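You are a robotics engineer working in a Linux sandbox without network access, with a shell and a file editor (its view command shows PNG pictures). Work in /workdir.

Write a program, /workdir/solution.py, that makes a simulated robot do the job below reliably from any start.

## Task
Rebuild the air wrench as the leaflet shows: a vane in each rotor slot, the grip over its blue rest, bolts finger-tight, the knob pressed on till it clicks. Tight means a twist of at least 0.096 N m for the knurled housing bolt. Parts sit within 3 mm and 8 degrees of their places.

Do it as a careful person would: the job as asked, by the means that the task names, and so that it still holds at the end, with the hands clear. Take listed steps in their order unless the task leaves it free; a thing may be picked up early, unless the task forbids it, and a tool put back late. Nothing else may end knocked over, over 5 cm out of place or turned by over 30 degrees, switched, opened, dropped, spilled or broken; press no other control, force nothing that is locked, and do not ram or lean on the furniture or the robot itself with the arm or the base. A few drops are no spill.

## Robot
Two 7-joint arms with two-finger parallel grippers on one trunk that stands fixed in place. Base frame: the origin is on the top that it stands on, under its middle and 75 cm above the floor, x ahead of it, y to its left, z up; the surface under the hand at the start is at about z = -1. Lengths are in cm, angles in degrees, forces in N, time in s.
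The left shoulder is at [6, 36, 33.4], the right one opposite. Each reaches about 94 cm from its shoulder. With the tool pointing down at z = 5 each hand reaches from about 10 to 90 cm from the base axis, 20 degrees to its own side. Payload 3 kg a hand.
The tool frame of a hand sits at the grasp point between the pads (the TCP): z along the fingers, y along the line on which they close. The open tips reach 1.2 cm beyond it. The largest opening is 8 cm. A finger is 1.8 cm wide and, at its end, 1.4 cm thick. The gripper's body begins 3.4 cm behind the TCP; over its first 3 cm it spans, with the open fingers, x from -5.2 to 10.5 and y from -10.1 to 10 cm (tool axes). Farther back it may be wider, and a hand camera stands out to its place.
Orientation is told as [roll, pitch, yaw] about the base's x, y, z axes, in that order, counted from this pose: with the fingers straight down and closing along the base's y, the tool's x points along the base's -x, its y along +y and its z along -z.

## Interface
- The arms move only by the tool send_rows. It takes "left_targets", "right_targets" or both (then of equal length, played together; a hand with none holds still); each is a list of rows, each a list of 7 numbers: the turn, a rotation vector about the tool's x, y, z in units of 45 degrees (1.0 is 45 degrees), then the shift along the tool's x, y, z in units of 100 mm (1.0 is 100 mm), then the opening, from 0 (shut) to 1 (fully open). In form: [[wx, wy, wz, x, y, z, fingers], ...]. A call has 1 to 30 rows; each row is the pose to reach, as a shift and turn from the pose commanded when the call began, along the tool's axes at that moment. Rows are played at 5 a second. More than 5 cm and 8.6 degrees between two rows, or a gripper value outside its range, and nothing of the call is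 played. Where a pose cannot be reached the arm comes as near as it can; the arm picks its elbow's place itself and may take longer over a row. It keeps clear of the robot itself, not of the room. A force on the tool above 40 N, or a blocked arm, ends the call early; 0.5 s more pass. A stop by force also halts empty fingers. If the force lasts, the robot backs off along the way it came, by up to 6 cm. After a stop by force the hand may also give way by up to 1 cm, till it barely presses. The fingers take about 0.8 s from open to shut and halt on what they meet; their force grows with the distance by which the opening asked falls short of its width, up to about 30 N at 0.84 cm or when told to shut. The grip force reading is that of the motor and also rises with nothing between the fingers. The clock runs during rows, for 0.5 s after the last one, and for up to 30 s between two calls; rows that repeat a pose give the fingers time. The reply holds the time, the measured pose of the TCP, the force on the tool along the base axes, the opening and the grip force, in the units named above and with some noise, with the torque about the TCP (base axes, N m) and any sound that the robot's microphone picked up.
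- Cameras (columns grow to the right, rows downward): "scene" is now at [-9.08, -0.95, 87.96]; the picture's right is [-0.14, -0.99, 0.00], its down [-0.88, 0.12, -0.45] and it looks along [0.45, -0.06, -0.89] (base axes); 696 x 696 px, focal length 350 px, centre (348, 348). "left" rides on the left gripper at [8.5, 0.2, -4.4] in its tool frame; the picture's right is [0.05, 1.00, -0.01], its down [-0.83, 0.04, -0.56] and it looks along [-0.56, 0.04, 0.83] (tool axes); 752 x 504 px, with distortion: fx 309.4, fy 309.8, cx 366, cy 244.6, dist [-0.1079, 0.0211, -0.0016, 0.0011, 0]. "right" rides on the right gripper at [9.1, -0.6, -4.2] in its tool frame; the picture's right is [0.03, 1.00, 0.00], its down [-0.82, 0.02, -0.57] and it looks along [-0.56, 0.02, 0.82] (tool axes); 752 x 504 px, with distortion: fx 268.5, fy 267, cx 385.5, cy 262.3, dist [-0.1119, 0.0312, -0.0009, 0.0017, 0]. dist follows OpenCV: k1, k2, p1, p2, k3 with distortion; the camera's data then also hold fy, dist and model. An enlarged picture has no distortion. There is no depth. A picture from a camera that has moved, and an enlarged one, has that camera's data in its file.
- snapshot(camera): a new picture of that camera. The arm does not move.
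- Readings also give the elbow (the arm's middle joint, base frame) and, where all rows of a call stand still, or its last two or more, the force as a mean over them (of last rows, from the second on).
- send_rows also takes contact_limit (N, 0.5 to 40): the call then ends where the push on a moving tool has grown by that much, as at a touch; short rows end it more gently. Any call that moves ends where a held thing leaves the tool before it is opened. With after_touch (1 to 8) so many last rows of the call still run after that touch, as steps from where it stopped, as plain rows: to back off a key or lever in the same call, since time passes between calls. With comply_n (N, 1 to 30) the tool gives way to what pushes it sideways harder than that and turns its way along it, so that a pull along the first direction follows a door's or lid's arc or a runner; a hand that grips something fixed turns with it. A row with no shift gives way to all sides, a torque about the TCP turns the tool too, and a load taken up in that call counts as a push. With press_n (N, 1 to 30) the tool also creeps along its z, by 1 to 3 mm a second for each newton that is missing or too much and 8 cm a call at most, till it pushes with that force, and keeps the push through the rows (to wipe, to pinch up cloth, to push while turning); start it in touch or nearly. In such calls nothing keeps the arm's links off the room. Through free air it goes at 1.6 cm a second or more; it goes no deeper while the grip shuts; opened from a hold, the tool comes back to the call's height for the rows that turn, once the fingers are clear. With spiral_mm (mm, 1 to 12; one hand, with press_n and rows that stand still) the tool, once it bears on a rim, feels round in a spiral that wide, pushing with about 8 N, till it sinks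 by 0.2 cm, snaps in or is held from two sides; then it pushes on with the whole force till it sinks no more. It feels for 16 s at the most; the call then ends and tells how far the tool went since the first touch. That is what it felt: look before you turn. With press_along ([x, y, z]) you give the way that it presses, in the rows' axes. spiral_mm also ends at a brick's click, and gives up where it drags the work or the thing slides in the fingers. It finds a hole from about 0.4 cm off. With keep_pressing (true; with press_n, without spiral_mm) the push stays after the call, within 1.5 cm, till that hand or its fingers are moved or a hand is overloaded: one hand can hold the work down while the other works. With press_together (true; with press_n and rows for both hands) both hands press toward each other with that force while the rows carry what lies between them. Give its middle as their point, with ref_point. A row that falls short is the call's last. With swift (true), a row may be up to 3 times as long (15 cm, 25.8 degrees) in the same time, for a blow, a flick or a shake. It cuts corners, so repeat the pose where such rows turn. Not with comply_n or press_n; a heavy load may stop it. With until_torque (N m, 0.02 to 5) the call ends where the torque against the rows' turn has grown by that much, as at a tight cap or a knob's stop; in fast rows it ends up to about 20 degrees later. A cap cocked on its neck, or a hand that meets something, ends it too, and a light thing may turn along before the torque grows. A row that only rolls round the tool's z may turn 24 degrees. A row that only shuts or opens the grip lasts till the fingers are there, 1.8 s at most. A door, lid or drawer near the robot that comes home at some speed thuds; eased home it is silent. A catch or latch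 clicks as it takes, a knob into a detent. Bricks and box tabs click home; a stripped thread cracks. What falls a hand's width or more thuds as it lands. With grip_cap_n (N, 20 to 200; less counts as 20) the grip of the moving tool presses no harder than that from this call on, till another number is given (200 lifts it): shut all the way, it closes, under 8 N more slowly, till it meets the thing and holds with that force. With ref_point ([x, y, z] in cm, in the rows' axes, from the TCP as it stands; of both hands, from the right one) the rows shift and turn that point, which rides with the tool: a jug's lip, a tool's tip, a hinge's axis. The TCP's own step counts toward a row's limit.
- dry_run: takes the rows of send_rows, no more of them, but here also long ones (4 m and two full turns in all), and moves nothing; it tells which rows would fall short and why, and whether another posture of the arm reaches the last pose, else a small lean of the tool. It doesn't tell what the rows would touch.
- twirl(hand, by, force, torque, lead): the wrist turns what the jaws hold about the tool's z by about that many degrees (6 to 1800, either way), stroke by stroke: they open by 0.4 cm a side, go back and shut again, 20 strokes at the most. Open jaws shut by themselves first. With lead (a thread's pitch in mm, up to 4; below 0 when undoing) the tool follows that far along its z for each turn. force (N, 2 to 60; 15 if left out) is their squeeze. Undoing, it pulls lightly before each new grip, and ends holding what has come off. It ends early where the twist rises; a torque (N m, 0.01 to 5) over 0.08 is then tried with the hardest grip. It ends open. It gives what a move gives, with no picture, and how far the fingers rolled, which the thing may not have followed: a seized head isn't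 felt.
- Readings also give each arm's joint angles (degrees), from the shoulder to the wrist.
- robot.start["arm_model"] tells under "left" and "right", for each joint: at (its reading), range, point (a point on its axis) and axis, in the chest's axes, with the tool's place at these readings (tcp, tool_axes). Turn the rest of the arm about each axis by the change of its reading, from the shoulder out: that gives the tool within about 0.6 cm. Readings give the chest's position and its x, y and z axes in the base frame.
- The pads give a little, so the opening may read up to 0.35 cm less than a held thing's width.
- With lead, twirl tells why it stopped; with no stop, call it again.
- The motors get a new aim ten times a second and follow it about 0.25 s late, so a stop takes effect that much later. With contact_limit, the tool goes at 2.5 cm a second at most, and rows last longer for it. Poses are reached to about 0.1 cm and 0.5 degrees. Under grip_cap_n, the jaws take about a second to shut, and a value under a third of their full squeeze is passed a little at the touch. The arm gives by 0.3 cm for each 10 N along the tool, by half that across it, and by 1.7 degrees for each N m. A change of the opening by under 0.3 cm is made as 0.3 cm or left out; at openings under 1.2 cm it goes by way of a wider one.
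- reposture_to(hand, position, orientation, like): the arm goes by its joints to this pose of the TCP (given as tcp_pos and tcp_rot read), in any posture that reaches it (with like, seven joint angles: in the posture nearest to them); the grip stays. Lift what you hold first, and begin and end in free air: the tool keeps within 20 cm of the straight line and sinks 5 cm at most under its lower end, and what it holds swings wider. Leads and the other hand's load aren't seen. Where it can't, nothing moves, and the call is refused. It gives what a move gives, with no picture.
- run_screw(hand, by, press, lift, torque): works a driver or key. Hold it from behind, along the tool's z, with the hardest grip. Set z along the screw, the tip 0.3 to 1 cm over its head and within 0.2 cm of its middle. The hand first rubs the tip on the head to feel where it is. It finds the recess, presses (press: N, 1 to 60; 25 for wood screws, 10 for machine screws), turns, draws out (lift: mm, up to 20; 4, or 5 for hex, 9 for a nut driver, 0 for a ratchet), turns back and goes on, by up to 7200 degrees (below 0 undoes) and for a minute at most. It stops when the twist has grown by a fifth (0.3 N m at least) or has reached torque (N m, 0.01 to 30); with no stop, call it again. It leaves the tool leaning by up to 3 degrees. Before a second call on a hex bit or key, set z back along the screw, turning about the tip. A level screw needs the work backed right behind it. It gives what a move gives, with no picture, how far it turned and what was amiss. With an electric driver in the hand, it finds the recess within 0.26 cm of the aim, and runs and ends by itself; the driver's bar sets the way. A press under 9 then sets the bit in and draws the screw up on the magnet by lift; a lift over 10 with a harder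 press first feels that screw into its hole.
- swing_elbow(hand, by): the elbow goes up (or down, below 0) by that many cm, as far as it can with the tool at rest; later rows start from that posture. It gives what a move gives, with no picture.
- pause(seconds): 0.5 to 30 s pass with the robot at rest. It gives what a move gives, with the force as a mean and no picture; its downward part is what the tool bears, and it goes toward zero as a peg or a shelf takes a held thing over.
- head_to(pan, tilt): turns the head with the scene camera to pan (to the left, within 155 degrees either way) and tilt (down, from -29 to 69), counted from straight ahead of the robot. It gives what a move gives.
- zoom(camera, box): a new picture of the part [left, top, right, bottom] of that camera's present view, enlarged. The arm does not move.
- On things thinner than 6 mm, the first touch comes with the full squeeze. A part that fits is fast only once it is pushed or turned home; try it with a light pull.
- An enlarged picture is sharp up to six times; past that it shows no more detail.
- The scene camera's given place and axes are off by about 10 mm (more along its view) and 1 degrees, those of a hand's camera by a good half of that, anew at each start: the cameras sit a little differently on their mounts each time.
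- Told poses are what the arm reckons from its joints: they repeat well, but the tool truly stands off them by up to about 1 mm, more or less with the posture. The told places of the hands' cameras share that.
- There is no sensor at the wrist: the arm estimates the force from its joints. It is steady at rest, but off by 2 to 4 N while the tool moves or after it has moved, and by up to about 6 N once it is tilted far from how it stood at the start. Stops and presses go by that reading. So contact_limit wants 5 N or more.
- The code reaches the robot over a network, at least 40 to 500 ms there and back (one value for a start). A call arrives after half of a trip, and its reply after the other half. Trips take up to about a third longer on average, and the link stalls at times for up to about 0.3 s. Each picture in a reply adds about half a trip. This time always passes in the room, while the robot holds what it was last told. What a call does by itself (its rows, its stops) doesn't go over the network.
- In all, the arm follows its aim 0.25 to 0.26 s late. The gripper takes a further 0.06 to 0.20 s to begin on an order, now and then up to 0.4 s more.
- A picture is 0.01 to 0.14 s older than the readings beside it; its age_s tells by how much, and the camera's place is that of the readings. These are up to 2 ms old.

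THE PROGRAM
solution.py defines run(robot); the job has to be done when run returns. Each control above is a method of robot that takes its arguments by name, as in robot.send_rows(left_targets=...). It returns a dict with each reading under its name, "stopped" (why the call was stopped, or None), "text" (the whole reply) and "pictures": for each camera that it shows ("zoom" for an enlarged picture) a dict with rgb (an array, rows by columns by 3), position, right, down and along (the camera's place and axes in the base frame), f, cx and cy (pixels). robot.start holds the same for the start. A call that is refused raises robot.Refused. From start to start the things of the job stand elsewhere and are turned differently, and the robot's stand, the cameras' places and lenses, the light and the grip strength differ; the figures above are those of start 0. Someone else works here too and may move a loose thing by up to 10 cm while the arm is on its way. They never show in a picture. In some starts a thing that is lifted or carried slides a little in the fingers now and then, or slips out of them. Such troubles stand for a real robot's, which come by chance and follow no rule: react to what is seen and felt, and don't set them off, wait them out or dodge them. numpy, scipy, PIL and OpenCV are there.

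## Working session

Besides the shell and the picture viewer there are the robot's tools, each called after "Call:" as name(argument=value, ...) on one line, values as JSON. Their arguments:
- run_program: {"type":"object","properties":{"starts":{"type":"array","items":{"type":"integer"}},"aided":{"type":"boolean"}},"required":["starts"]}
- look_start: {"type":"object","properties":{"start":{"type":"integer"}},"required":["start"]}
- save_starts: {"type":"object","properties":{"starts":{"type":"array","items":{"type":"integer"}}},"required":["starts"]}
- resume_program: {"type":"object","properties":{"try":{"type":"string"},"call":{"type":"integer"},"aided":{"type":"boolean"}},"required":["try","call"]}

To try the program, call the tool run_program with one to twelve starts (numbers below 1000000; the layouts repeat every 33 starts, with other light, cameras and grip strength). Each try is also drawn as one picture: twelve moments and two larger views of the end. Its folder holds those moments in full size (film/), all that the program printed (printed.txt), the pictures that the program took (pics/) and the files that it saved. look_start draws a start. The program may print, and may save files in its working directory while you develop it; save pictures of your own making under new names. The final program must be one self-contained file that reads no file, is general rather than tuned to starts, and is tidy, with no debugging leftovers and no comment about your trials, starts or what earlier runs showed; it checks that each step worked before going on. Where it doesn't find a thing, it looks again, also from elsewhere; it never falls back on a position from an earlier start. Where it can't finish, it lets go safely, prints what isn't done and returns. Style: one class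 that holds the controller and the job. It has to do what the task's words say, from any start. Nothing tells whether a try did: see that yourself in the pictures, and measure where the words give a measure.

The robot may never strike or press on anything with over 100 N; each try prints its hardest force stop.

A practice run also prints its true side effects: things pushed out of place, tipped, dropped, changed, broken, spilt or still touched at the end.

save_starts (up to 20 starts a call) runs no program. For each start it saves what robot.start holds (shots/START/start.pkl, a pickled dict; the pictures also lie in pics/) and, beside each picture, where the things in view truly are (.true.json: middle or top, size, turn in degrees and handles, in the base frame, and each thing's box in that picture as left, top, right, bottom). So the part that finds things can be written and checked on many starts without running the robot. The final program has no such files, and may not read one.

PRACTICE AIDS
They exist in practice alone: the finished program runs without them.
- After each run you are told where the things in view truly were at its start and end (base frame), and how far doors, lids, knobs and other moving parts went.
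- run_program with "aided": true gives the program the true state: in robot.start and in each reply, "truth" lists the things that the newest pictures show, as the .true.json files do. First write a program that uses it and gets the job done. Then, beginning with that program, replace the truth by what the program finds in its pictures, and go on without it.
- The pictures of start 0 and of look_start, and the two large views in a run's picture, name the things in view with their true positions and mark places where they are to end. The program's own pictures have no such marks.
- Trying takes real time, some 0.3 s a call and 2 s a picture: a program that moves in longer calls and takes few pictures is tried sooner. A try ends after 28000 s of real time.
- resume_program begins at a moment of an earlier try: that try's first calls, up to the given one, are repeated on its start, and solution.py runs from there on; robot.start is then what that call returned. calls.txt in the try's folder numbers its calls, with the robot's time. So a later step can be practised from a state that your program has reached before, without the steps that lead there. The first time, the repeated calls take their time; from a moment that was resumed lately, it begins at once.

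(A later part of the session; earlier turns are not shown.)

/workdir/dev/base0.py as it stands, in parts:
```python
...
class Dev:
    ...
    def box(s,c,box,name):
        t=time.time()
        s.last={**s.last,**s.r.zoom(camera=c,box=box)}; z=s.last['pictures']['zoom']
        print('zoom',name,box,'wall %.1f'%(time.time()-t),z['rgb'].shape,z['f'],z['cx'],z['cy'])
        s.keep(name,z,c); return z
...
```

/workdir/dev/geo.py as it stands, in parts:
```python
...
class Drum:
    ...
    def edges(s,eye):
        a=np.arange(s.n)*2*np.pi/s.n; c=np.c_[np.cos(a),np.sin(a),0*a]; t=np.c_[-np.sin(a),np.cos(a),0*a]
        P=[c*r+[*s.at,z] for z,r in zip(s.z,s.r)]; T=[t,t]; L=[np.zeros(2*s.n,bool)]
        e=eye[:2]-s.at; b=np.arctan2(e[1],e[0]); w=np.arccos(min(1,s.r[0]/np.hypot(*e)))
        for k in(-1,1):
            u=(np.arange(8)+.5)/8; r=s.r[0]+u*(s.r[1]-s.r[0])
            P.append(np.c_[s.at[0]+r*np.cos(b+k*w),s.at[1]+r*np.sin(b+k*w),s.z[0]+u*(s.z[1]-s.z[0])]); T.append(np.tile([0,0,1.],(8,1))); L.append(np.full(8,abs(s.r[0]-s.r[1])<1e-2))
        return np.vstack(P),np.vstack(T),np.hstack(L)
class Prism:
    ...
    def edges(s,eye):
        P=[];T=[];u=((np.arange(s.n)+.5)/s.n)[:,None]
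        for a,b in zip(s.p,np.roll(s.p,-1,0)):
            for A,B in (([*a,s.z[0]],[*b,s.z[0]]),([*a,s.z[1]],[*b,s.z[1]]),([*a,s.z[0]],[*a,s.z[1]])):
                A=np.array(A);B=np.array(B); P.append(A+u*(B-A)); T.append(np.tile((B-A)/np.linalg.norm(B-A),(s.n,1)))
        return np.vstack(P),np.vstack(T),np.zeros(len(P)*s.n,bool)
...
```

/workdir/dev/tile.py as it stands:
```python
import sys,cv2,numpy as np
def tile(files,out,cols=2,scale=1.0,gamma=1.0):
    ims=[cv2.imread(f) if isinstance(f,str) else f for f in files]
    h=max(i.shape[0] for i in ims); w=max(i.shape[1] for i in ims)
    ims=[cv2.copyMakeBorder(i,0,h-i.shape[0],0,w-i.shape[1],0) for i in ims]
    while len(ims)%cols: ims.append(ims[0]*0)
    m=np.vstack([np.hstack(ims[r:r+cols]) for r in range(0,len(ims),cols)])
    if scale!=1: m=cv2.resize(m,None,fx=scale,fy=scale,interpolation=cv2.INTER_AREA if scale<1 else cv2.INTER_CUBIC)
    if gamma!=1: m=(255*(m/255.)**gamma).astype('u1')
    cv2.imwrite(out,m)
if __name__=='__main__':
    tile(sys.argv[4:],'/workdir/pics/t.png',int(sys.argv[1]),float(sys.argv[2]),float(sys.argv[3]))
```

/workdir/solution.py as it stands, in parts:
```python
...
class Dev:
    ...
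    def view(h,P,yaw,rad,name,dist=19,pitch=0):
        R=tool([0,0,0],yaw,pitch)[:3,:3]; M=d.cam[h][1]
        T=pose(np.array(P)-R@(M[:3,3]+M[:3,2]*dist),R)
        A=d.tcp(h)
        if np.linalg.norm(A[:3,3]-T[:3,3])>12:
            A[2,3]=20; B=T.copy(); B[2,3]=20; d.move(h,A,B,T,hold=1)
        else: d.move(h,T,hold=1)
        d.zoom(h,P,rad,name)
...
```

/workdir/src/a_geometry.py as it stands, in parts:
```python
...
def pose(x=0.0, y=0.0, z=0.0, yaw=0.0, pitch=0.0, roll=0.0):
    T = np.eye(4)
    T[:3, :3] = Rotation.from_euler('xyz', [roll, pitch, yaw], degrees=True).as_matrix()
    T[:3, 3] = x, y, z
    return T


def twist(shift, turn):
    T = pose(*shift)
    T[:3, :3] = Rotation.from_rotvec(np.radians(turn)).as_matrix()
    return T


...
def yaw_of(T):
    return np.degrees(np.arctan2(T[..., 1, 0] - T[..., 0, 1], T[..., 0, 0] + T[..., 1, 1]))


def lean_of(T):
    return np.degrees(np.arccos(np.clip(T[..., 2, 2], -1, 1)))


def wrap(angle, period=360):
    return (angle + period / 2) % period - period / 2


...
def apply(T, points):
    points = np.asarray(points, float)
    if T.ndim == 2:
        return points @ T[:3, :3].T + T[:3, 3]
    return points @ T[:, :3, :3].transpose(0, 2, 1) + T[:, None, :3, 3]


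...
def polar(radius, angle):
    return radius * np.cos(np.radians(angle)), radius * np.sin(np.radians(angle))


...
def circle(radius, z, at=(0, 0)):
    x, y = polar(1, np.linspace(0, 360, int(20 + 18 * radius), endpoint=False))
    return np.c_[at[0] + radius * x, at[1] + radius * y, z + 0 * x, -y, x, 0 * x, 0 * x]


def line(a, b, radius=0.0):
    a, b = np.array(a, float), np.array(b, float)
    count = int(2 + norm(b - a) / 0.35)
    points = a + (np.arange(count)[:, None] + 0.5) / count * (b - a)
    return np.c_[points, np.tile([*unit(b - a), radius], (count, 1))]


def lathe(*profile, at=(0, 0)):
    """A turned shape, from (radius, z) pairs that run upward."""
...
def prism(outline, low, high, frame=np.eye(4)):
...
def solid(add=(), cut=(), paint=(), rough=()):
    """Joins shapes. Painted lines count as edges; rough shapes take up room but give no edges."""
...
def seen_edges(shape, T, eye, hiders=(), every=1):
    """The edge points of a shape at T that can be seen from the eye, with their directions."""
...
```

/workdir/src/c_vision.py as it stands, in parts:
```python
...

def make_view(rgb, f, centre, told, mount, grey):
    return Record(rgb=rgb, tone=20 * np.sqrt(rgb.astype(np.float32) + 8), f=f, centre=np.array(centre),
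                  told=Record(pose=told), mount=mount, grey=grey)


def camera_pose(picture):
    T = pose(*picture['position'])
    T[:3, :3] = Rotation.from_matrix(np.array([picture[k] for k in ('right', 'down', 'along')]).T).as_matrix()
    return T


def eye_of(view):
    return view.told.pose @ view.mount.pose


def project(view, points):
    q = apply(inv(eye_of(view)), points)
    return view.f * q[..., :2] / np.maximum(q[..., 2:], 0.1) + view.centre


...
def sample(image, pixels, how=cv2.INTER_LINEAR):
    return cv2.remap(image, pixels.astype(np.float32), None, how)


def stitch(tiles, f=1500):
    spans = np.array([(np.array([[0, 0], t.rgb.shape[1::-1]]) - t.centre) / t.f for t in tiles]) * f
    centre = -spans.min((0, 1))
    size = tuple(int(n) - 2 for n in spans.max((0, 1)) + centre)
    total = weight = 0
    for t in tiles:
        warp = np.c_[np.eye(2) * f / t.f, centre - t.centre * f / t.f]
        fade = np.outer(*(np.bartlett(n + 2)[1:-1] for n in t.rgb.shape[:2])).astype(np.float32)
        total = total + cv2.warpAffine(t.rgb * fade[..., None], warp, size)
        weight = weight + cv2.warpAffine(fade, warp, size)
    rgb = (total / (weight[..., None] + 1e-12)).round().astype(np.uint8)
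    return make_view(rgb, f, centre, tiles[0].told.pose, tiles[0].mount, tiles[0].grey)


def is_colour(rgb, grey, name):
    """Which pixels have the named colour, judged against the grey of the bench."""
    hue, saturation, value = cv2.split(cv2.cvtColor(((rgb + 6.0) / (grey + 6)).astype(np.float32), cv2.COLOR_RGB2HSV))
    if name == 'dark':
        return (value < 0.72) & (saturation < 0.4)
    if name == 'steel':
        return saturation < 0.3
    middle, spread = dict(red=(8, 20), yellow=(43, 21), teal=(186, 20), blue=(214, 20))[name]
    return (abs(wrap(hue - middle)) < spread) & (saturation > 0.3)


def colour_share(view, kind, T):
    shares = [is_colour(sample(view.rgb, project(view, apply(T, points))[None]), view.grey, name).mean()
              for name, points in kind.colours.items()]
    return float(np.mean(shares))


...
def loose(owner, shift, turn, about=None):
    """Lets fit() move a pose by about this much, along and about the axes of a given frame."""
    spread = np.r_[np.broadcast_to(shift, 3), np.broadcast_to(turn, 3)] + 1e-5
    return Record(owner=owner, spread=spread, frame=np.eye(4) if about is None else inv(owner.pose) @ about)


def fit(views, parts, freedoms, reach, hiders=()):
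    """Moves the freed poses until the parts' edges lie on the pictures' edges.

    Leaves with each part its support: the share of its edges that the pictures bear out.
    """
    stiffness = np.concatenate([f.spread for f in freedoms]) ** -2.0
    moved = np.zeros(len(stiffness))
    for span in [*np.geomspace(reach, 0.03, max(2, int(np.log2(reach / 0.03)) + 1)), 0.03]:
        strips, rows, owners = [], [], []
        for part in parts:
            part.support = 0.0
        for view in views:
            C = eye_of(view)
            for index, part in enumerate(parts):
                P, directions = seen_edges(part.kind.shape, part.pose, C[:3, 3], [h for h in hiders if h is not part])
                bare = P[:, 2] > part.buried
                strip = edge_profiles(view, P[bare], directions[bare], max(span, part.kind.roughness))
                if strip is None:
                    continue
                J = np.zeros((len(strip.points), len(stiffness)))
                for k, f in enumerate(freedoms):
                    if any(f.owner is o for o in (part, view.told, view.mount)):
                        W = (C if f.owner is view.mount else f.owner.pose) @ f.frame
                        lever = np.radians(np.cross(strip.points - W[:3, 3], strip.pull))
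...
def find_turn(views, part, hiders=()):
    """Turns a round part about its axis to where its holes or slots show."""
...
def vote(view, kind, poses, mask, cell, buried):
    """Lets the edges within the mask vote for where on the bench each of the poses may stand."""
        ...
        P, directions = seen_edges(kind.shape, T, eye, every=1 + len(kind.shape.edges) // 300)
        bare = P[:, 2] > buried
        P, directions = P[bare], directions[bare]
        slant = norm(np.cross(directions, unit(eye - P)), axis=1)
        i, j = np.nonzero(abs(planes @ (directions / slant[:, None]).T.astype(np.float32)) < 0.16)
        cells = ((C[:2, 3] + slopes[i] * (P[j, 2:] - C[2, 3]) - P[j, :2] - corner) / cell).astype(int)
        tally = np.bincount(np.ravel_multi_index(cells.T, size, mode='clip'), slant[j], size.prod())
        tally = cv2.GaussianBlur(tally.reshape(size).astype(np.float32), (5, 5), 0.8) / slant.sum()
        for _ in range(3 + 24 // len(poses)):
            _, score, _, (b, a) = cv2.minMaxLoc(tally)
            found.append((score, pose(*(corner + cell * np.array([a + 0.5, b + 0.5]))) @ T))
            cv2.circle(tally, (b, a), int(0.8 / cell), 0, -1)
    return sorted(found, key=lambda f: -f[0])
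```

View /workdir/pics/t.png

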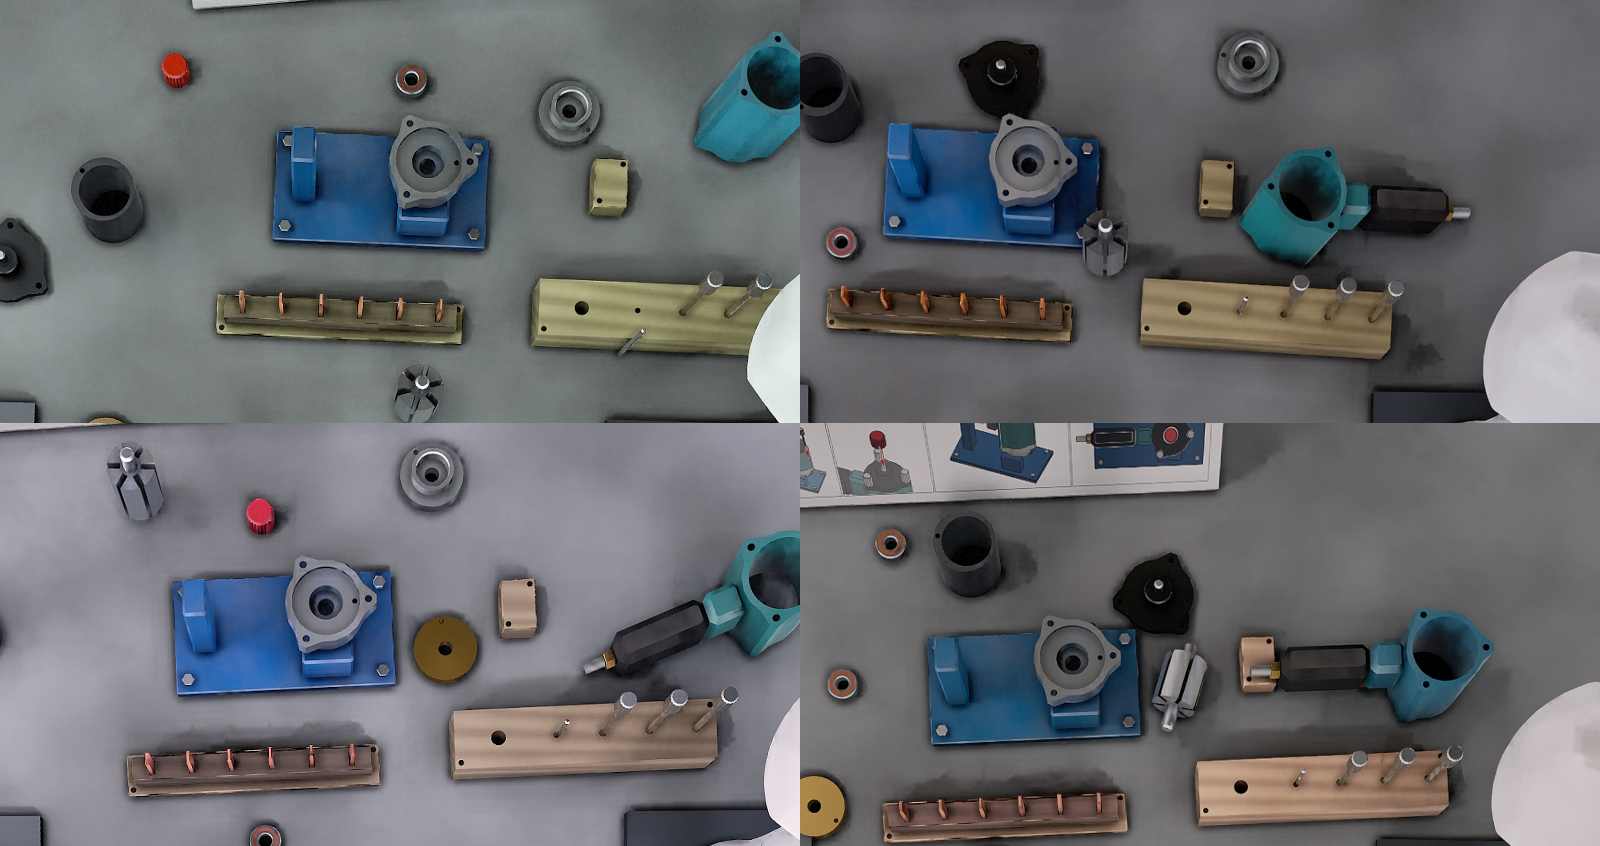

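```bash
cd /workdir/src; cat > b_parts.py <<'E'


# ---------------------------------------------------------------- the parts

def chamfered(radius, low, high, chamfer, at=(0, 0)):
    ends = radius - chamfer
    return lathe((ends, low), (radius, low + abs(chamfer)), (radius, high - abs(chamfer)), (ends, high), at=at)


def drum(radius, low, high, at=(0, 0)):
    return lathe((radius, low), (radius, high), at=at)


def ring(radius, z):
    return circle(radius, z)[::2, :3]


def lying(radius, length):
    return pose(-length / 2, 0, radius, pitch=90)


def kind(name, shape, colours, period=0, rests=(), roughness=0.0, **handling):
    """period: the turn after which the part looks the same again, 0 if it is round."""
    return Record(name=name, shape=shape, colours=colours, period=period, rests=[np.eye(4), *rests],
                  roughness=roughness, height=shape.skin[:, 2].max(), **handling)


PIN_AT = (2.42, 0)
BOLTS_AT = [polar(3.555, a) for a in (0, 120, 240)]
LOBES = [polar(4.25 if abs(a) < 5 else 3.41, a + third)
         for third in (0, 120, 240) for a in (-4.4, 4.4, 22.2, 41, 60, 79, 97.8)]
SLOTTED = [apply(pose(yaw=a), (x, y, 0))[:2] for a in range(0, 360, 60)
           for x, y in [(1.988, -0.218), (0.862, -0.218), (0.862, 0.218), (1.988, 0.218), polar(2, 22), polar(2, 38)]]
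NOSE_HEIGHT = 6.07

NOSE = kind('nose', solid(
    [prism(LOBES, -1.1, 0)],
    [drum(2.85, -0.3, 0), drum(1.42, -1.1, -0.3), drum(0.7, -4, -1.1), drum(0.207, -1.3, -0.3, PIN_AT),
     *(drum(0.29, -1.1, 0, at) for at in BOLTS_AT)],
    rough=[drum(2.6, -5.3, -1.1), box(-14.6, 5.2, -5.2, 5.2, -6.07, -5.2), box(-2.5, 2.5, -4.3, 4.3, -5.3, -2.5),
           box(-13.2, -10.8, -1.7, 1.7, -5.3, 2), *(drum(0.7, -5.3, -4.8, (x, y)) for x in (-13.4, 4) for y in (-4, 4))]),
    dict(steel=ring(2.2, -0.3), blue=[(x, y, -5.3) for x in (-9.5, -8, -6.5) for y in (-3.5, 0, 3.5)]), period=360)
NOSE.rests = [pose(z=NOSE_HEIGHT)]

PIN = kind('pin', solid([chamfered(0.2, 0, 6.6, 0.1)]), dict(steel=[(0, 0, z) for z in (5, 5.5, 6, 6.5)]),
           rests=[lying(0.2, 6.6)])
BEARING = kind('bearing', solid([chamfered(1.4, 0, 0.8, 0.083)], [chamfered(0.6, 0, 0.8, -0.083)],
                                paint=[circle(0.87, 0.81), circle(1.136, 0.81)]),
               dict(red=ring(1, 0.8), steel=ring(0.3, 0.8)))
FRONT = kind('front plate', solid([drum(2.8, 0, 0.8)], [drum(0.636, 0, 0.8), drum(0.22, 0, 0.8, PIN_AT)]),
             dict(yellow=ring(1.8, 0.8)), period=360)
ROTOR = kind('rotor', solid([prism(SLOTTED, 2.15, 6.45), chamfered(0.585, 0, 8.05, 0.18)]),
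             dict(steel=ring(1.5, 6.45)), period=60, rests=[lying(2, 8.05) @ pose(yaw=a) for a in (0, 30)])
CYLINDER = kind('cylinder', solid([drum(2.8, 0, 4.4)], [drum(2.27, 0, 4.4, (-0.22, 0)), drum(0.224, 0, 4.4, PIN_AT)]),
                dict(dark=ring(1.5, 4.4)), period=360, rests=[lying(2.8, 4.4)])
VANE = kind('vane', solid([prism([(x * side, z) for side in (1, -1) for x, z in
                                  [(0.4, 0), (0.5, 0.1), (0.5, 4.2), (0.4, 4.3)][::side]], -0.125, 0.125, pose(roll=90))]),
            dict(red=[(x, 0, z) for x in (-0.25, 0, 0.25) for z in (3.6, 4.2)]), period=180,
            rests=[pose(0, 2.15, 0.125, roll=90)])
REAR = kind('rear plate', solid(
    [drum(2.8, 0, 0.8), drum(1.85, 0.8, 1.6)],
    [lathe((1.42, 0.8), (1.42, 1.5), (1.52, 1.6)), drum(0.636, 0, 0.8), drum(0.221, 0, 0.8, PIN_AT)]),
    dict(steel=ring(2.3, 0.8)), period=360)
HOUSING = kind('housing', solid(
    [prism(LOBES, 0, 6.6)], [drum(2.83, 0, 6.6), *(drum(0.275, 0, 6.6, at) for at in BOLTS_AT)],
    rough=[box(-6.3, -3.3, -1.5, 1.5, 1, 5.3), box(-14, -6.3, -1.8, 1.8, 1.9, 5.4), box(-16.6, -14, -0.7, 0.7, 2.9, 4.3)]),
    dict(teal=ring(3.1, 6.6), dark=[(x, 0, 4.2) for x in (-8, -9.5, -11, -12.5)]), period=360)
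HOUSING.rests = [pose(z=0.3, pitch=-5)]
COVER = kind('cover', solid(
    [prism(LOBES, 0, 0.6), lathe((1.3, 0.6), (1.3, 1.5), (1.2, 1.6)), lathe((0.4, 1.6), (0.4, 2.45), (0.285, 2.6))],
    [drum(0.289, 0, 0.6, at) for at in BOLTS_AT]), dict(dark=ring(2.6, 0.6)), period=120)
BOLT = kind('bolt', solid([chamfered(0.24, 0, 8.4, 0.1), chamfered(0.68, 8.25, 9.75, 0.1)]),
            dict(steel=ring(0.3, 9.6)), rests=[pose(-4.9, 0, 0.24, pitch=87)])
KNOB = kind('knob', solid([lathe((1.173, 0), (1.173, 1.43), (1.03, 1.6))]), dict(red=[*ring(0.7, 1.6), *ring(0.2, 1.6)]),
            rests=[lying(1.2, 1.6)], roughness=0.2)
E
cat >> c_vision.py <<'E'


def make_part(kind, T):
    return Record(kind=kind, pose=T, buried=-np.inf, support=0.0, score=0.0)


def middle(part):
    return apply(part.pose, (0, 0, part.kind.height / 2))


def settle_on_bench(views, part, reach, play=0.05):
    """Fits a part that rests on the bench, or in a holder on it."""
    thin = part.kind in (PIN, BOLT, VANE)
    lean = 6 if part.kind is HOUSING else 2 if thin or lean_of(part.pose) > 45 else 0.5
    frame = pose(*middle(part))
    spread = (1, 1, 0.2 if part.kind is HOUSING else play), (lean, lean, 10)
    fit(views, [part], [loose(part, *spread, frame)], reach)
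    if part.kind in (FRONT, REAR, CYLINDER, ROTOR):
        if lean_of(part.pose) < 45:
            find_turn(views, part)
        else:
            fit(views, [part], [loose(part, 0.05, (0.5, 0.5, 20))], 0.4)
        fit(views, [part], [loose(part, *spread, frame)], 0.15)


def search(view, kind, rests, mask, bench, cell=0.15, tries=10):
    """The likeliest places of a kind of part within the mask, the best first."""
    poses = []
    for rest in rests:
        upright = lean_of(rest) < 45
        if upright and kind in (FRONT, REAR, CYLINDER):
            yaws = range(0, 360, 45 if kind is CYLINDER else 360)
        else:
            yaws = range(0, (kind.period or 1) if upright else 360, 12 if upright and kind in (VANE, ROTOR) else 6)
        poses += [pose(z=bench, yaw=a) @ rest for a in yaws]
    standing = kind in (PIN, BOLT, VANE) and lean_of(rests[0]) < 45
    buried = bench + 3.1 if standing else -np.inf
    seeds, found = [], []
    for _, T in vote(view, kind, poses, mask, cell, buried):
        if any(norm(T[:3, 3] - S[:3, 3]) < 0.6 and norm(T[:3, 2] - S[:3, 2]) < 0.3
               and (kind not in (NOSE, HOUSING) or norm(T[:3, 0] - S[:3, 0]) < 0.3) for S in seeds):
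            continue
        if colour_share(view, kind, T) > 0.3:
            seeds.append(T)
        if len(seeds) == tries:
            break
    for T in seeds:
        part = make_part(kind, T)
        part.buried = buried
        settle_on_bench([view], part, 2 * cell)
        part.score = part.support * colour_share(view, kind, part.pose)
        found.append(part)
    distinct = []
    for part in sorted(found, key=lambda p: -p.score):
        if all(norm(middle(part) - middle(other)) > 1.2 for other in distinct):
            distinct.append(part)
    return distinct
E
cd ../dev; cat > lib.py <<'E'
import glob,pickle,json,time,sys
for f in sorted(glob.glob('/workdir/src/[a-y]_*.py')): exec(compile(open(f).read(),f,'exec'))
from tile import tile
def load(name,mount=None):
    d=pickle.load(open(name+'.pkl','rb')); p=d['pic']; rgb=cv2.imread(name+'.png')[...,::-1].copy()
    return make_view(rgb,p['f'],(p['cx']-.5,p['cy']-.5),camera_pose(p),mount or Record(pose=np.eye(4)),np.median(rgb.reshape(-1,3),0))
def truth(i):
    out=[]
    for f in sorted(glob.glob(f'/workdir/shots/{i}/pics/*.true.json')):
        d=json.load(open(f))
        for t in (d if isinstance(d,list) else d.get('things',d)):
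            if not any(t['centre']==o['centre'] for o in out): out.append(t)
    return out
def survey(i):
    v=stitch([load(f'/workdir/runs/007_start{i}/t{j}{k}') for j in range(2) for k in range(4)])
    h,w=v.rgb.shape[:2]; v.grey=np.median(v.rgb[h//4:h*3//4,w//4:w*3//4].reshape(-1,3),0); return v
def draw(view,parts,hiders=(),im=None,col=(0,255,0),label=False):
    if im is None: im=(255*(view.rgb[...,::-1]/255.)**.75).astype('u1').copy()
    for part in parts:
        P,_=seen_edges(part.kind.shape,part.pose,eye_of(view)[:3,3],[h for h in hiders if h is not part]); P=P[P[:,2]>part.buried]
        for p in project(view,P):
            if abs(p).max()<1e4: cv2.circle(im,tuple(int(c) for c in np.round(p*16)),12,col,-1,cv2.LINE_AA,4)
        if label: cv2.putText(im,f'{part.kind.name[:3]}{part.score:.2f}',tuple(int(c) for c in project(view,part.pose[:3,3])),0,.5,(0,255,255),1,cv2.LINE_AA)
    return im
E
cat > t1.py <<'E'
from lib import *
for i in map(int,sys.argv[1:]):
    v=survey(i); tr=truth(i); bench=[t for t in tr if 'knob' in t['name']][0]['foot_top_z'][0]
    lf=[t for t in tr if 'leaflet' in t['name']][0]
    mask=np.zeros(v.rgb.shape[:2],'u1'); cv2.fillPoly(mask,[project(v,[(0,-58,0),(70,-58,0),(70,58,0),(0,58,0)]).astype('i4')],1)
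    T=pose(*lf['centre'][:2],bench,lf['yaw']); a,b,c=lf['size']; cv2.fillPoly(mask,[project(v,apply(T,[(-a/2,-b/2,0),(a/2,-b/2,0),(a/2,0,c),(-a/2,0,c)])).astype('i4')],0)
    print('start',i)
    for k,n,r in((NOSE,1,0),(BEARING,2,0),(FRONT,1,0),(REAR,1,0),(CYLINDER,1,0),(ROTOR,1,0),(ROTOR,1,1),(HOUSING,1,0),(COVER,1,0),(KNOB,1,0),(BOLT,3,0),(VANE,6,0),(PIN,1,0)):
        t0=time.time(); rests=k.rests[1:] if r else k.rests[:1]
        if k is VANE: rests=[pose(z=.55)]
        f=search(v,k,rests,mask,bench,tries=6+2*n)
        ts=[t for t in tr if t['name'].endswith(k.name)]
        print(f'  {k.name[:6]:6}{r} {time.time()-t0:4.1f}s',' '.join(f"({middle(p)[0]:.0f},{middle(p)[1]:.0f}){p.score:.2f}/{p.support:.2f}"+('*' if any(norm(middle(p)[:2]-t['centre'][:2])<(8 if k is HOUSING else 4) for t in ts) else '') for p in f[:n+2]))
E
time python3 t1.py 0 7
```

```text
start 0
  nose  0  2.1s (35,-10)0.68/0.72
  bearin0  0.3s (11,3)0.62/0.62* (45,-9)0.49/0.49* (42,-24)0.18/0.36 (28,28)0.14/0.29
  front 0  0.5s (11,19)0.76/0.76* (24,-25)0.25/0.25 (35,-27)0.22/0.26
  rear p0  0.7s (42,-24)0.68/0.68* (11,3)0.25/0.25 (37,-11)0.24/0.24
  cylind0  0.6s (33,18)0.73/0.73* (30,17)0.23/0.23 (39,-22)0.22/0.29
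  rotor 0  0.9s (15,-9)0.54/0.54* (9,3)0.14/0.14 (31,18)0.11/0.11
  rotor 1  3.4s (13,-39)0.16/0.16 (14,-39)0.15/0.15 (2,1)0.13/0.20
  housin0  2.0s (41,-39)0.83/0.83* (25,26)0.12/0.25
  cover 0  0.7s (28,28)0.60/0.60* (42,-23)0.07/0.16 (37,-10)0.05/0.17
  knob  0  0.1s (45,12)0.61/0.61*
  bolt  0  0.3s (23,-33)0.55/0.55* (23,-37)0.50/0.50* (39,-8)0.41/0.41 (9,3)0.38/0.41 (36,-21)0.37/0.37
  vane  0  0.2s (23,-4)0.35/0.35
  pin   0  0.1s (13,37)0.22/0.22 (2,-3)0.19/0.19 (9,-31)0.19/0.19
start 7
  nose  0  2.0s (38,-9)0.64/0.64
  bearin0  0.3s (14,25)0.57/0.57* (45,12)0.48/0.48* (27,17)0.14/0.29 (34,-37)0.10/0.20
  front 0  0.5s (37,18)0.69/0.69* (30,-23)0.22/0.23 (41,-25)0.22/0.25
  rear p0  0.8s (27,17)0.65/0.65* (41,-9)0.24/0.24 (45,12)0.19/0.19
  cylind0  0.7s (33,8)0.61/0.61* (30,8)0.20/0.20* (39,-9)0.11/0.30
  rotor 0  0.9s (0,-0)0.10/0.10 (2,-5)0.09/0.09 (1,2)0.09/0.14
  rotor 1  3.1s (5,-5)0.30/0.30 (2,-1)0.29/0.29 (1,1)0.15/0.21
  housin0  1.7s (39,-47)0.66/0.66* (38,-8)0.13/0.53 (24,15)0.07/0.15
  cover 0  0.8s (56,-30)0.47/0.47* (42,-9)0.11/0.20 (43,-51)0.07/0.20
  knob  0  0.1s (29,-3)0.43/0.43*
  bolt  0  0.2s (30,-33)0.48/0.48* (31,-41)0.47/0.47* (30,-37)0.47/0.47* (23,15)0.35/0.35 (40,11)0.34/0.34
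  vane  0  0.2s 
  pin   0  0.1s (7,-27)0.15/0.15 (1,3)0.14/0.14 (11,31)0.13/0.13
real	0m24.679s
user	0m39.249s
sys	0m0.274s
```

```bash
cd /workdir; ls runs/010_start0/film | head -20; rm pics/t.png; python3 dev/tile.py 2 0.8 0.8 runs/010_start0/film/$(ls runs/010_start0/film | sed -n 4p) start0/pics/000_right.png shots/3/pics/000_left.png shots/8/pics/000_left.png
```

```text
00_0s.png
01_13s.png
02_21s.png
03_35s.png
04_41s.png
05_55s.png
06_60s.png
07_73s.png
08_79s.png
09_98s.png
10_106s.png
11_116s.png
```

View /workdir/pics/t.png

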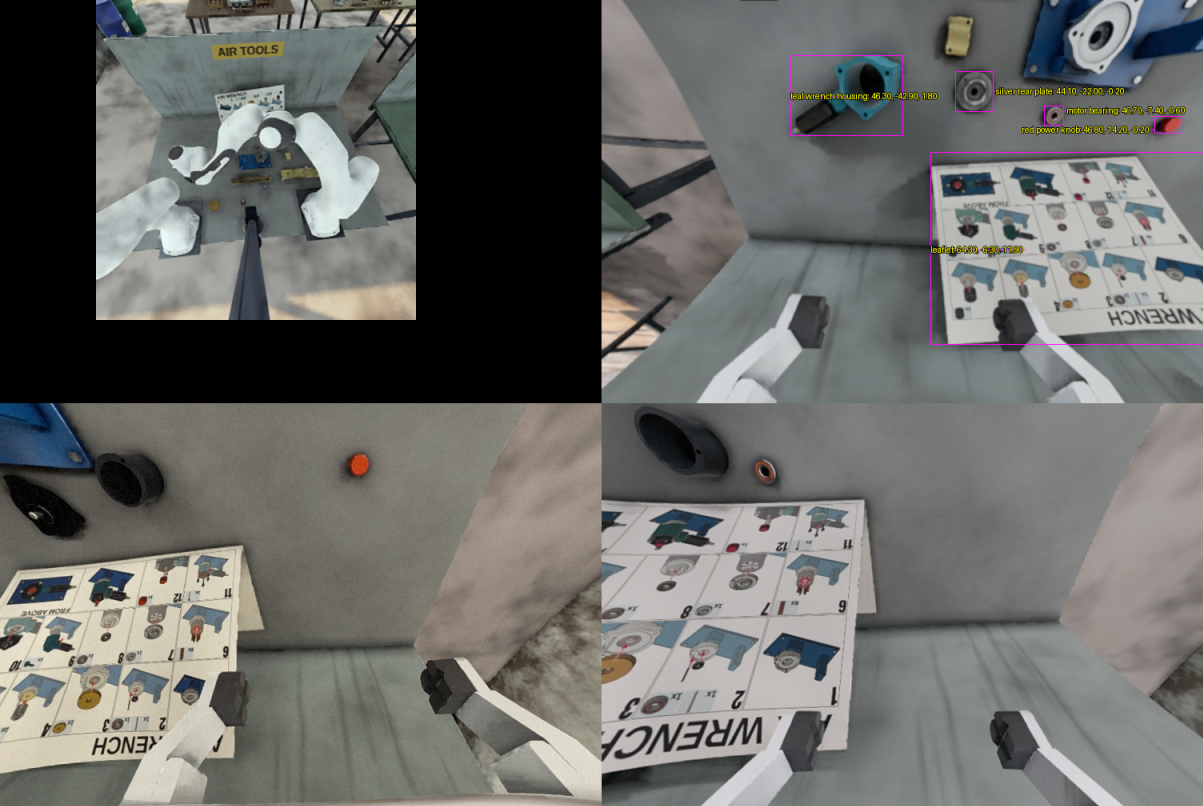

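```bash
cd /workdir/dev; cat > t2.py <<'E'
from lib import *
from scipy.optimize import least_squares
out={}; ims=[]
for i in range(12):
    v=survey(i); tr=truth(i); bench=np.mean([t['foot_top_z'][0] for t in tr if any(k in t['name'] for k in('knob','bearing','plate','cover'))])
    lf=[t for t in tr if 'leaflet' in t['name']][0]
    mask=np.zeros(v.rgb.shape[:2],'u1'); cv2.fillPoly(mask,[project(v,[(0,-58,0),(70,-58,0),(70,58,0),(0,58,0)]).astype('i4')],1)
    T=pose(*lf['centre'][:2],bench,lf['yaw']); a,b,c=lf['size']; cv2.fillPoly(mask,[project(v,apply(T,[(-a/2,-b/2,0),(a/2,-b/2,0),(a/2,0,c),(-a/2,0,c)])).astype('i4')],0)
    UV=[];PP=[]
    for k,n in((BEARING,2),(FRONT,1),(REAR,1),(CYLINDER,1),(KNOB,1),(COVER,1)):
        for p in search(v,k,k.rests[:1],mask,bench,tries=4)[:n]:
            m=apply(p.pose,(.42 if k is COVER else 0,0,k.height/2))
            for t in tr:
                if t['name'].endswith(k.name) and norm(m[:2]-t['centre'][:2])<4 and p.score>.35:
                    c=np.array(t['centre'])
                    if k is COVER: c[:2]-=polar(.42,t['yaw'])
                    UV.append(project(v,middle(p))); PP.append(c)
    def res(x): v.mount.pose=twist(x[:3],x[3:]); return np.r_[(project(v,PP)-UV).ravel(),x*.5]
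    r=least_squares(res,np.zeros(6)); res(r.x)
    nose=search(v,NOSE,NOSE.rests,mask,bench,tries=4)[0]
    print(i,len(PP),r.x.round(2),np.abs(r.fun[:-6]).max().round(1),'nose',nose.pose[:3,3].round(2),yaw_of(nose.pose).round(1),round(nose.score,2),'bench',bench.round(2),v.grey)
    out[i]=(v.mount.pose,bench)
    if i in(0,3,7): ims.append(sample(v.rgb,project(v,np.stack(np.broadcast_arrays(np.arange(22,-6,-.1)[:,None],np.arange(52,-52,-.1)[None],0),-1)))[...,::-1])
    P=kind('p',solid([box(-4,16,26,46,-1,0)]),{}); ps=[make_part(P,pose(-1,0,0)),make_part(P,pose(-1,-72,0))]
    for p in ps: p.buried=-.1; fit([v],[p],[loose(p,(2,2,0),0)],2); print('   ',p.pose[:2,3].round(2),round(p.support,2),end='')
    print()
pickle.dump(out,open('scene_true.pkl','wb')); tile(ims,'../pics/t.png',1,1,.7)
E
time python3 t2.py
```

```text
0 7 [-0.13 -0.61  0.2   0.5  -0.75 -1.49] 0.7 nose [36.39 -8.67  5.07] -91.0 0.75 bench -1.0 [81. 88. 87.]
    [-0.21 -0.16] 0.49    [ -0.22 -71.83] 0.54
1 4 [-0.24  0.37 -2.39  0.43 -0.17 -0.59] 0.7 nose [37.83 -4.24  5.37] -96.9 0.7 bench -0.7 [85. 86. 92.]
    [-0.18  0.01] 0.45    [ -0.23 -71.67] 0.46
2 5 [ 1.46  0.65 -0.7  -1.5  -0.57  0.46] 0.6 nose [ 37.25 -14.33   5.36] -85.6 0.69 bench -0.7 [123. 121. 119.]
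    [-2.79 -0.17] 0.27    [ -2.58 -71.83] 0.25
3 6 [ 0.5   0.46 -1.8   0.11  0.67 -0.76] 0.5 nose [34.14  5.69  5.28] -92.8 0.74 bench -0.8 [62. 61. 64.]
    [-0.2  -0.11] 0.48    [  0.19 -71.88] 0.34
4 7 [ 0.1  -1.07  0.    0.14  0.27  0.56] 0.8 nose [ 34.47 -10.33   5.67] -86.6 0.69 bench -0.4 [90. 94. 91.]
    [-0.18  0.18] 0.58    [  0.23 -72.04] 0.41
5 6 [-0.92 -0.65  1.91 -0.85 -0.51  0.52] 0.6 nose [32.11  0.52  5.17] -87.9 0.79 bench -0.9 [106. 104. 114.]
    [-0.22 -0.14] 0.55    [ -0.19 -71.89] 0.49
6 6 [ 0.12 -0.42 -1.42  0.76  0.28  0.18] 0.6 nose [35.38 -9.05  5.55] -83.5 0.71 bench -0.5 [75. 79. 92.]
    [-0.08  0.13] 0.5    [  0.08 -71.73] 0.34
7 7 [-0.27  1.07 -0.17  0.55  0.25  0.03] 0.7 nose [38.14 -8.71  5.43] -83.9 0.66 bench -0.6 [117. 120. 128.]
    [0.15 0.13] 0.51    [  0.12 -72.08] 0.41
8 6 [ 1.31  0.54 -1.09  1.34 -0.07 -1.04] 0.8 nose [29.6   2.18  5.52] -86.3 0.73 bench -0.5 [70. 68. 68.]
    [0.08 0.12] 0.39    [ -0.2 -72.1] 0.48
9 7 [-1.07  0.93 -0.47 -0.59  0.34 -1.32] 0.8 nose [ 37.61 -19.72   6.07] -83.1 0.71 bench 0.0 [149. 143. 162.]
    [-1.79  0.1 ] 0.33    [ -0.35 -72.19] 0.46
10 7 [ 0.   -0.87 -0.42 -0.01 -0.02  0.5 ] 0.9 nose [ 36.46 -14.63   5.57] -89.3 0.68 bench -0.5 [139. 157. 169.]
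    [0.21 0.15] 0.42    [  0.12 -72.19] 0.44
11 6 [ 0.25 -0.6   0.94  0.49 -0.12 -0.97] 0.7 nose [35.78  2.64  5.56] -92.4 0.78 bench -0.5 [92. 93. 89.]
    [0.07 0.08] 0.46    [ -0.08 -72.29] 0.47
real	0m55.796s
user	1m32.341s
sys	0m0.870s
```

View /workdir/pics/t.png

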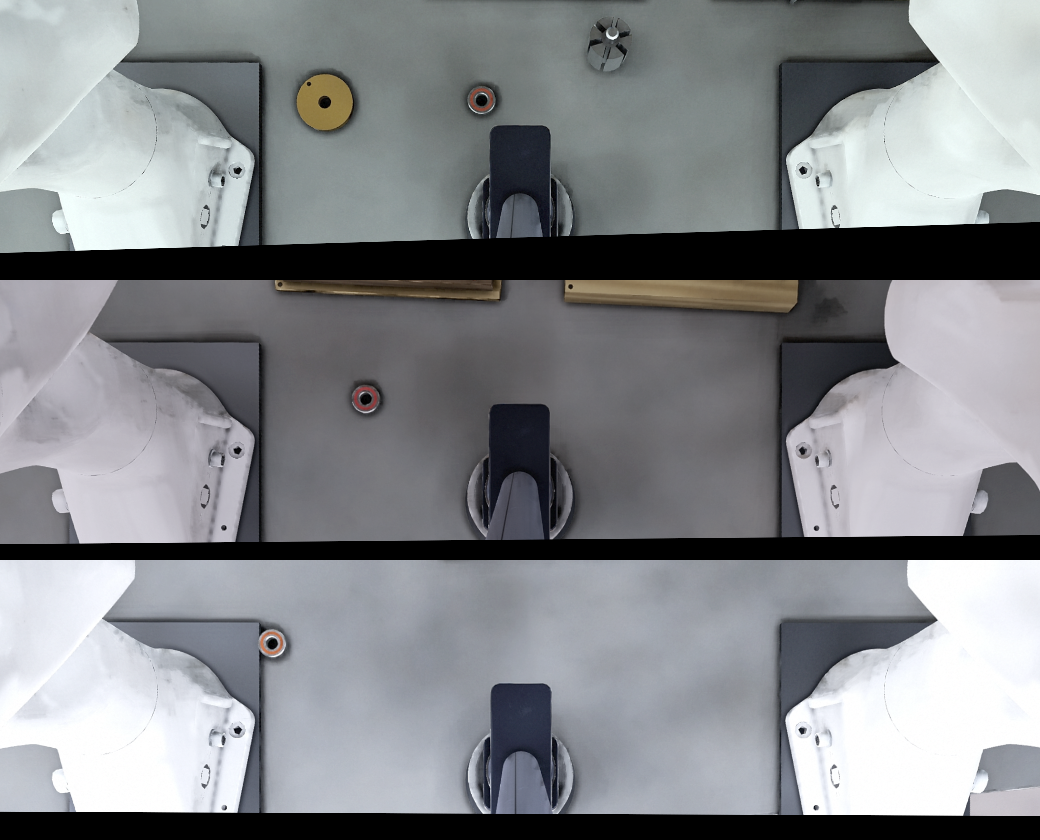

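```bash
cd /workdir/src; python3 - <<'E'
s=open('c_vision.py').read()
s=s[:s.index("def search(view")]
s=s.replace('''def make_view(rgb, f, centre, told, mount, grey):
    return Record(rgb=rgb, tone=20 * np.sqrt(rgb.astype(np.float32) + 8), f=f, centre=np.array(centre),
                  told=Record(pose=told), mount=mount, grey=grey)''','''def make_view(rgb, f, centre, told, mount):
    pixels = rgb[::5, ::5].reshape(-1, 3) + 6.0
    grey = np.median(pixels[np.argsort(np.ptp(pixels, axis=1) / pixels.max(1))[:len(pixels) * 2 // 3]], 0)
    return Record(rgb=rgb, tone=20 * np.sqrt(rgb.astype(np.float32) + 8), f=f, centre=np.array(centre),
                  told=Record(pose=told), mount=mount, grey=grey)''')
s=s.replace("tiles[0].mount, tiles[0].grey)","tiles[0].mount)")
s=s.replace("((rgb + 6.0) / (grey + 6))","((rgb + 6.0) / grey)")
s=s.replace('''    middle, spread = dict(red=(8, 20), yellow=(43, 21), teal=(186, 20), blue=(214, 20))[name]
    return (abs(wrap(hue - middle)) < spread) & (saturation > 0.3)''','''    usual, spread = dict(red=(7, 23), yellow=(43, 21), wood=(38, 30), teal=(186, 22), blue=(214, 22))[name]
    return (abs(wrap(hue - usual)) < spread) & (saturation > (0.17 if name == 'wood' else 0.27))''')
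s=s.replace('''    for span in [*np.geomspace(reach, 0.03, max(2, int(np.log2(reach / 0.03)) + 1)), 0.03]:
''','''    edges = {}
    for span in [*np.geomspace(reach, 0.03, max(2, int(np.log2(reach / 0.03)) + 1)), 0.03]:
''').replace('''                P, directions = seen_edges(part.kind.shape, part.pose, C[:3, 3], [h for h in hiders if h is not part])
''','''                if (id(view), index) not in edges or any(f.owner is part for f in freedoms):
                    others = [h for h in hiders if h is not part]
                    edges[id(view), index] = seen_edges(part.kind.shape, part.pose, C[:3, 3], others)
                P, directions = edges[id(view), index]
''')
s=s.replace("for _ in range(3 + 24 // len(poses)):","for _ in range(3 + 60 // len(poses)):")
s+='''def all_turns(kind, rests, bench):
    poses = []
    for rest in rests:
        if lean_of(rest) > 45:
            yaws = range(0, 360, 4 if kind in THIN else 6)
        elif kind in (FRONT, REAR, CYLINDER):
            yaws = range(0, 360, 45 if kind is CYLINDER else 360)
        else:
            yaws = range(0, kind.period or 1, 12 if kind in (VANE, ROTOR) else 6)
        poses += [pose(z=bench, yaw=a) @ rest for a in yaws]
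    return poses


def search(view, kind, poses, mask, cell, tries, buried=-np.inf, play=0.05):
    """The likeliest places of a kind of part within the mask, the best first."""
    seeds, found = [], []
    for _, T in vote(view, kind, poses, mask, cell, buried):
        if any(norm(T[:3, 3] - S[:3, 3]) < 0.6 and norm(T[:3, 2] - S[:3, 2]) < 0.3
               and (kind not in (NOSE, HOUSING, VANE) or norm(T[:3, 0] - S[:3, 0]) < 0.5) for S in seeds):
            continue
        if colour_share(view, kind, T) > 0.3:
            seeds.append(T)
        if len(seeds) == tries:
            break
    for T in seeds:
        part = make_part(kind, T)
        part.buried = buried
        settle_on_bench([view], part, 2 * cell, play)
        part.score = part.support * colour_share(view, kind, part.pose)
        found.append(part)
    distinct = []
    for part in sorted(found, key=lambda p: -p.score):
        if all(norm(middle(part) - middle(other)) > 1.5 for other in distinct):
            distinct.append(part)
    return distinct


def patch(view, points):
    """The part of a picture that the hull of the points covers."""
    mask = np.zeros(view.rgb.shape[:2], np.uint8)
    cv2.fillConvexPoly(mask, cv2.convexHull(np.clip(project(view, points), -9e3, 9e3).astype(np.int32)), 1)
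    return mask > 0


def outline(view, part):
    """The part of a picture that a part covers."""
    mask = np.zeros(view.rgb.shape[:2], np.uint8)
    u, v = np.clip(project(view, apply(part.pose, part.kind.shape.skin)), 0, np.array(mask.shape[::-1]) - 1).T
    mask[v.astype(int), u.astype(int)] = 1
    return grow(mask, 0.25 * view.f / norm(eye_of(view)[:3, 3] - middle(part))) > 0


def grow(image, radius):
    size = 2 * int(round(radius)) + 1
    return cv2.dilate(image, cv2.getStructuringElement(cv2.MORPH_ELLIPSE, (size, size)))


def find_parts(view, wanted, mask, bench):
    """Finds the wanted kinds, the plainest first, so that their edges cannot mislead later on."""
    found = []
    per_cm = view.f / (eye_of(view)[2, 3] - bench)
    for kind in (HOUSING, COVER, CYLINDER, FRONT, REAR, BEARING, KNOB, ROTOR, VANE, BOLT, PIN):
        count = sum(k is kind for k in wanted)
        for rests in (kind.rests[:1], kind.rests[1:]):
            if not count or not rests:
                continue
            zone = mask
            if kind in (VANE, KNOB, BEARING):
                zone = mask & (grow(is_colour(view.rgb, view.grey, 'red').astype(np.uint8), 0.4 * per_cm) > 0)
            buried = bench + HOLDER_HEIGHT if kind in THIN and lean_of(rests[0]) < 45 else -np.inf
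            tries = 12 + 4 * count if kind in THIN else 8 + 2 * count
            for part in search(view, kind, all_turns(kind, rests, bench), zone, 0.12, tries, buried)[:count]:
                if part.score > 0.28:
                    found.append(part)
                    mask = mask & ~outline(view, part)
                    count -= 1
    return found


def find_leaflet(view, bench):
    """The corners of the standing leaflet, from the long bright edge on which it stands."""
    x, y = np.meshgrid(np.arange(-16, 14, 0.2), np.arange(-55, 55, 0.25), indexing='ij')
    light = cv2.GaussianBlur(view.tone.mean(2), (0, 0), 1.5)
    best = 0, None
    for yaw in np.arange(-30, 30, 0.4):
        T = pose(54, 0, bench, yaw)
        flat = sample(light, project(view, apply(T, np.stack([x, y, 0 * x], -1))))
        rise = np.clip(np.minimum(flat[3:-1], flat[4:]) - flat[:-4] - 12, -25, 25)
        total = np.cumsum(rise, 1)
        run = total - np.minimum.accumulate(total, 1)
        row, end = np.unravel_index(run.argmax(), run.shape)
        start = total[row, :end + 1].argmin()
        if 30 < y[0, end] - y[0, start] < 55 and run[row, end] > best[0]:
            best = run[row, end], apply(T, [(x[row, 0] + back, side, up) for back, up in ((-0.5, 0), (10.3, 30), (22, 0))
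                                            for side in (y[0, start] - 1, y[0, end] + 1)])
    return best[1]


def find_wood(view, mask, bench):
    """Points that cover the wooden holders: as high over each spot as their outline allows."""
    wood = cv2.morphologyEx((is_colour(cv2.blur(view.rgb, (3, 3)), view.grey, 'wood') & mask).astype(np.uint8),
                            cv2.MORPH_OPEN, np.ones((3, 3)))
    wood = cv2.morphologyEx(wood, cv2.MORPH_CLOSE, np.ones((21, 21)))
    wood = cv2.morphologyEx(wood, cv2.MORPH_OPEN, np.ones((17, 17)))
    grid = np.stack(np.meshgrid(np.arange(0, 70, 0.15), np.arange(-60, 60, 0.15), bench), -1)[:, :, 0]
    levels = np.linspace(0.7, HOLDER_HEIGHT, 5)
    filled = np.cumprod([sample(wood, project(view, grid + (0, 0, z))) for z in levels], 0).sum(0).astype(int)
    return grid[filled > 0] + np.outer(levels[np.minimum(filled[filled > 0], 4)], (0, 0, 1))
'''
s=s.replace("    thin = part.kind in (PIN, BOLT, VANE)\n","").replace("2 if thin or","2 if part.kind in THIN or")
open('c_vision.py','w').write(s)
s=open('b_parts.py').read()
s=s.replace("NOSE_HEIGHT = 6.07\n","NOSE_HEIGHT = 6.07\nHOLDER_HEIGHT = 3.1\n")
s+='''VANE.rests[0] = pose(z=0.55)
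THIN = PIN, BOLT, VANE

BASE_PLATES = kind('base plates', solid(
    rough=[box(-4, 15.9, y, y + 20, -1, 0.1) for y in (-46, 26)],
    paint=[line((15.9, 26 * side, 0), (x, y * side, 0)) for side in (-1, 1) for x, y in ((0, 26), (15.9, 40))]), {})
'''
open('b_parts.py','w').write(s)
E
cd ../dev; cat > t3.py <<'E'
from lib import *
ST=pickle.load(open('scene_true.pkl','rb')); ims=[]
_s=search
def search(view,kind,poses,*a,**k):
    f=_s(view,kind,poses,*a,**k)
    if kind in THIN or len(poses)>30 and kind is not HOUSING: print('   ',kind.name,len(poses),' '.join(f"({middle(p)[0]:.0f},{middle(p)[1]:.0f}){p.score:.2f}" for p in f[:8 if kind is VANE else 5]))
    return f
for i in map(int,sys.argv[1:]):
    v=survey(i); tr=truth(i); v.mount.pose,bench=ST[i]; t0=time.time()
    lf=find_leaflet(v,bench); t1=time.time()
    mask=patch(v,[(0,-58,0),(70,-58,0),(70,58,0),(0,58,0)])&~patch(v,lf)
    for y0,y1,x in((26,47,16),(-47,-26,16),(-5.5,5.5,5),(-3.2,3.2,9.7)): mask&=~patch(v,[(-5,y0,0),(x,y0,0),(x,y1,0),(-5,y1,0)])
    v.grey=np.median(v.rgb[mask],0)+6
    nose=_s(v,NOSE,all_turns(NOSE,NOSE.rests,bench),mask,.15,6)[0]; mask&=~outline(v,nose)
    f=find_parts(v,[HOUSING,COVER,CYLINDER,FRONT,REAR,KNOB,ROTOR,PIN]+[BEARING]*2+[VANE]*6+[BOLT]*3,mask,bench)
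    print('start',i,len(f),f'{t1-t0:.1f}s {time.time()-t1:.1f}s',' '.join(f'{p.kind.name[:3]}{p.score:.2f}' for p in f if p.kind not in THIN))
    for p in f:
        if p.kind not in THIN: mask&=~outline(v,p)
    W=find_wood(v,mask,bench); im=draw(v,f+[nose],label=True)
    m=np.zeros(im.shape[:2],'u1'); uv=project(v,W).astype(int); m[uv[:,1],uv[:,0]]=1; cv2.drawContours(im,cv2.findContours(grow(m,2),cv2.RETR_EXTERNAL,1)[0],-1,(255,0,255),1)
    cv2.polylines(im,[project(v,lf[[2,0,1,3]]).astype('i4')],False,(0,0,255),2)
    ims.append(im[150:900,450:2050])
tile(ims[:2],'../pics/t.png',1,.9)
E
rm ../pics/t.png; time python3 t3.py 7 8 0 5
```

```text
Traceback (most recent call last):
  File "/workdir/dev/t3.py", line 9, in <module>
    v=survey(i); tr=truth(i); v.mount.pose,bench=ST[i]; t0=time.time()
  File "/workdir/dev/lib.py", line 15, in survey
    v=stitch([load(f'/workdir/runs/007_start{i}/t{j}{k}') for j in range(2) for k in range(4)])
              ~~~~^^^^^^^^^^^^^^^^^^^^^^^^^^^^^^^^^^^^^^^
  File "/workdir/dev/lib.py", line 6, in load
    return make_view(rgb,p['f'],(p['cx']-.5,p['cy']-.5),camera_pose(p),mount or Record(pose=np.eye(4)),np.median(rgb.reshape(-1,3),0))
TypeError: make_view() takes 5 positional arguments but 6 were given

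real	0m1.201s
user	0m1.365s
sys	0m0.161s
```

View /workdir/pics/t.png

```text
The path /workdir/pics/t.png does not exist. Please provide a valid path.
```

```bash
cd /workdir/dev; sed -i 's/,np.median(rgb.reshape(-1,3),0))/)/' lib.py; export OMP_NUM_THREADS=1; time python3 t3.py 7 8 0 5
```

```text
start 7 18 0.5s 14.1s hou0.69 cov0.51 cyl0.63 fro0.70 rea0.65 bea0.57 bea0.49 kno0.43 rot0.34
start 8 19 0.5s 14.3s hou0.66 cov0.47 cyl0.60 fro0.67 rea0.64 bea0.59 bea0.52 kno0.58 rot0.47
start 0 19 0.5s 12.1s hou0.83 cov0.63 cyl0.78 fro0.76 rea0.70 bea0.62 bea0.50 kno0.64 rot0.54
start 5 18 0.5s 11.2s hou0.74 cyl0.81 fro0.71 rea0.69 bea0.67 bea0.65 kno0.57 rot0.55
real	0m57.299s
user	0m57.907s
sys	0m0.691s
```

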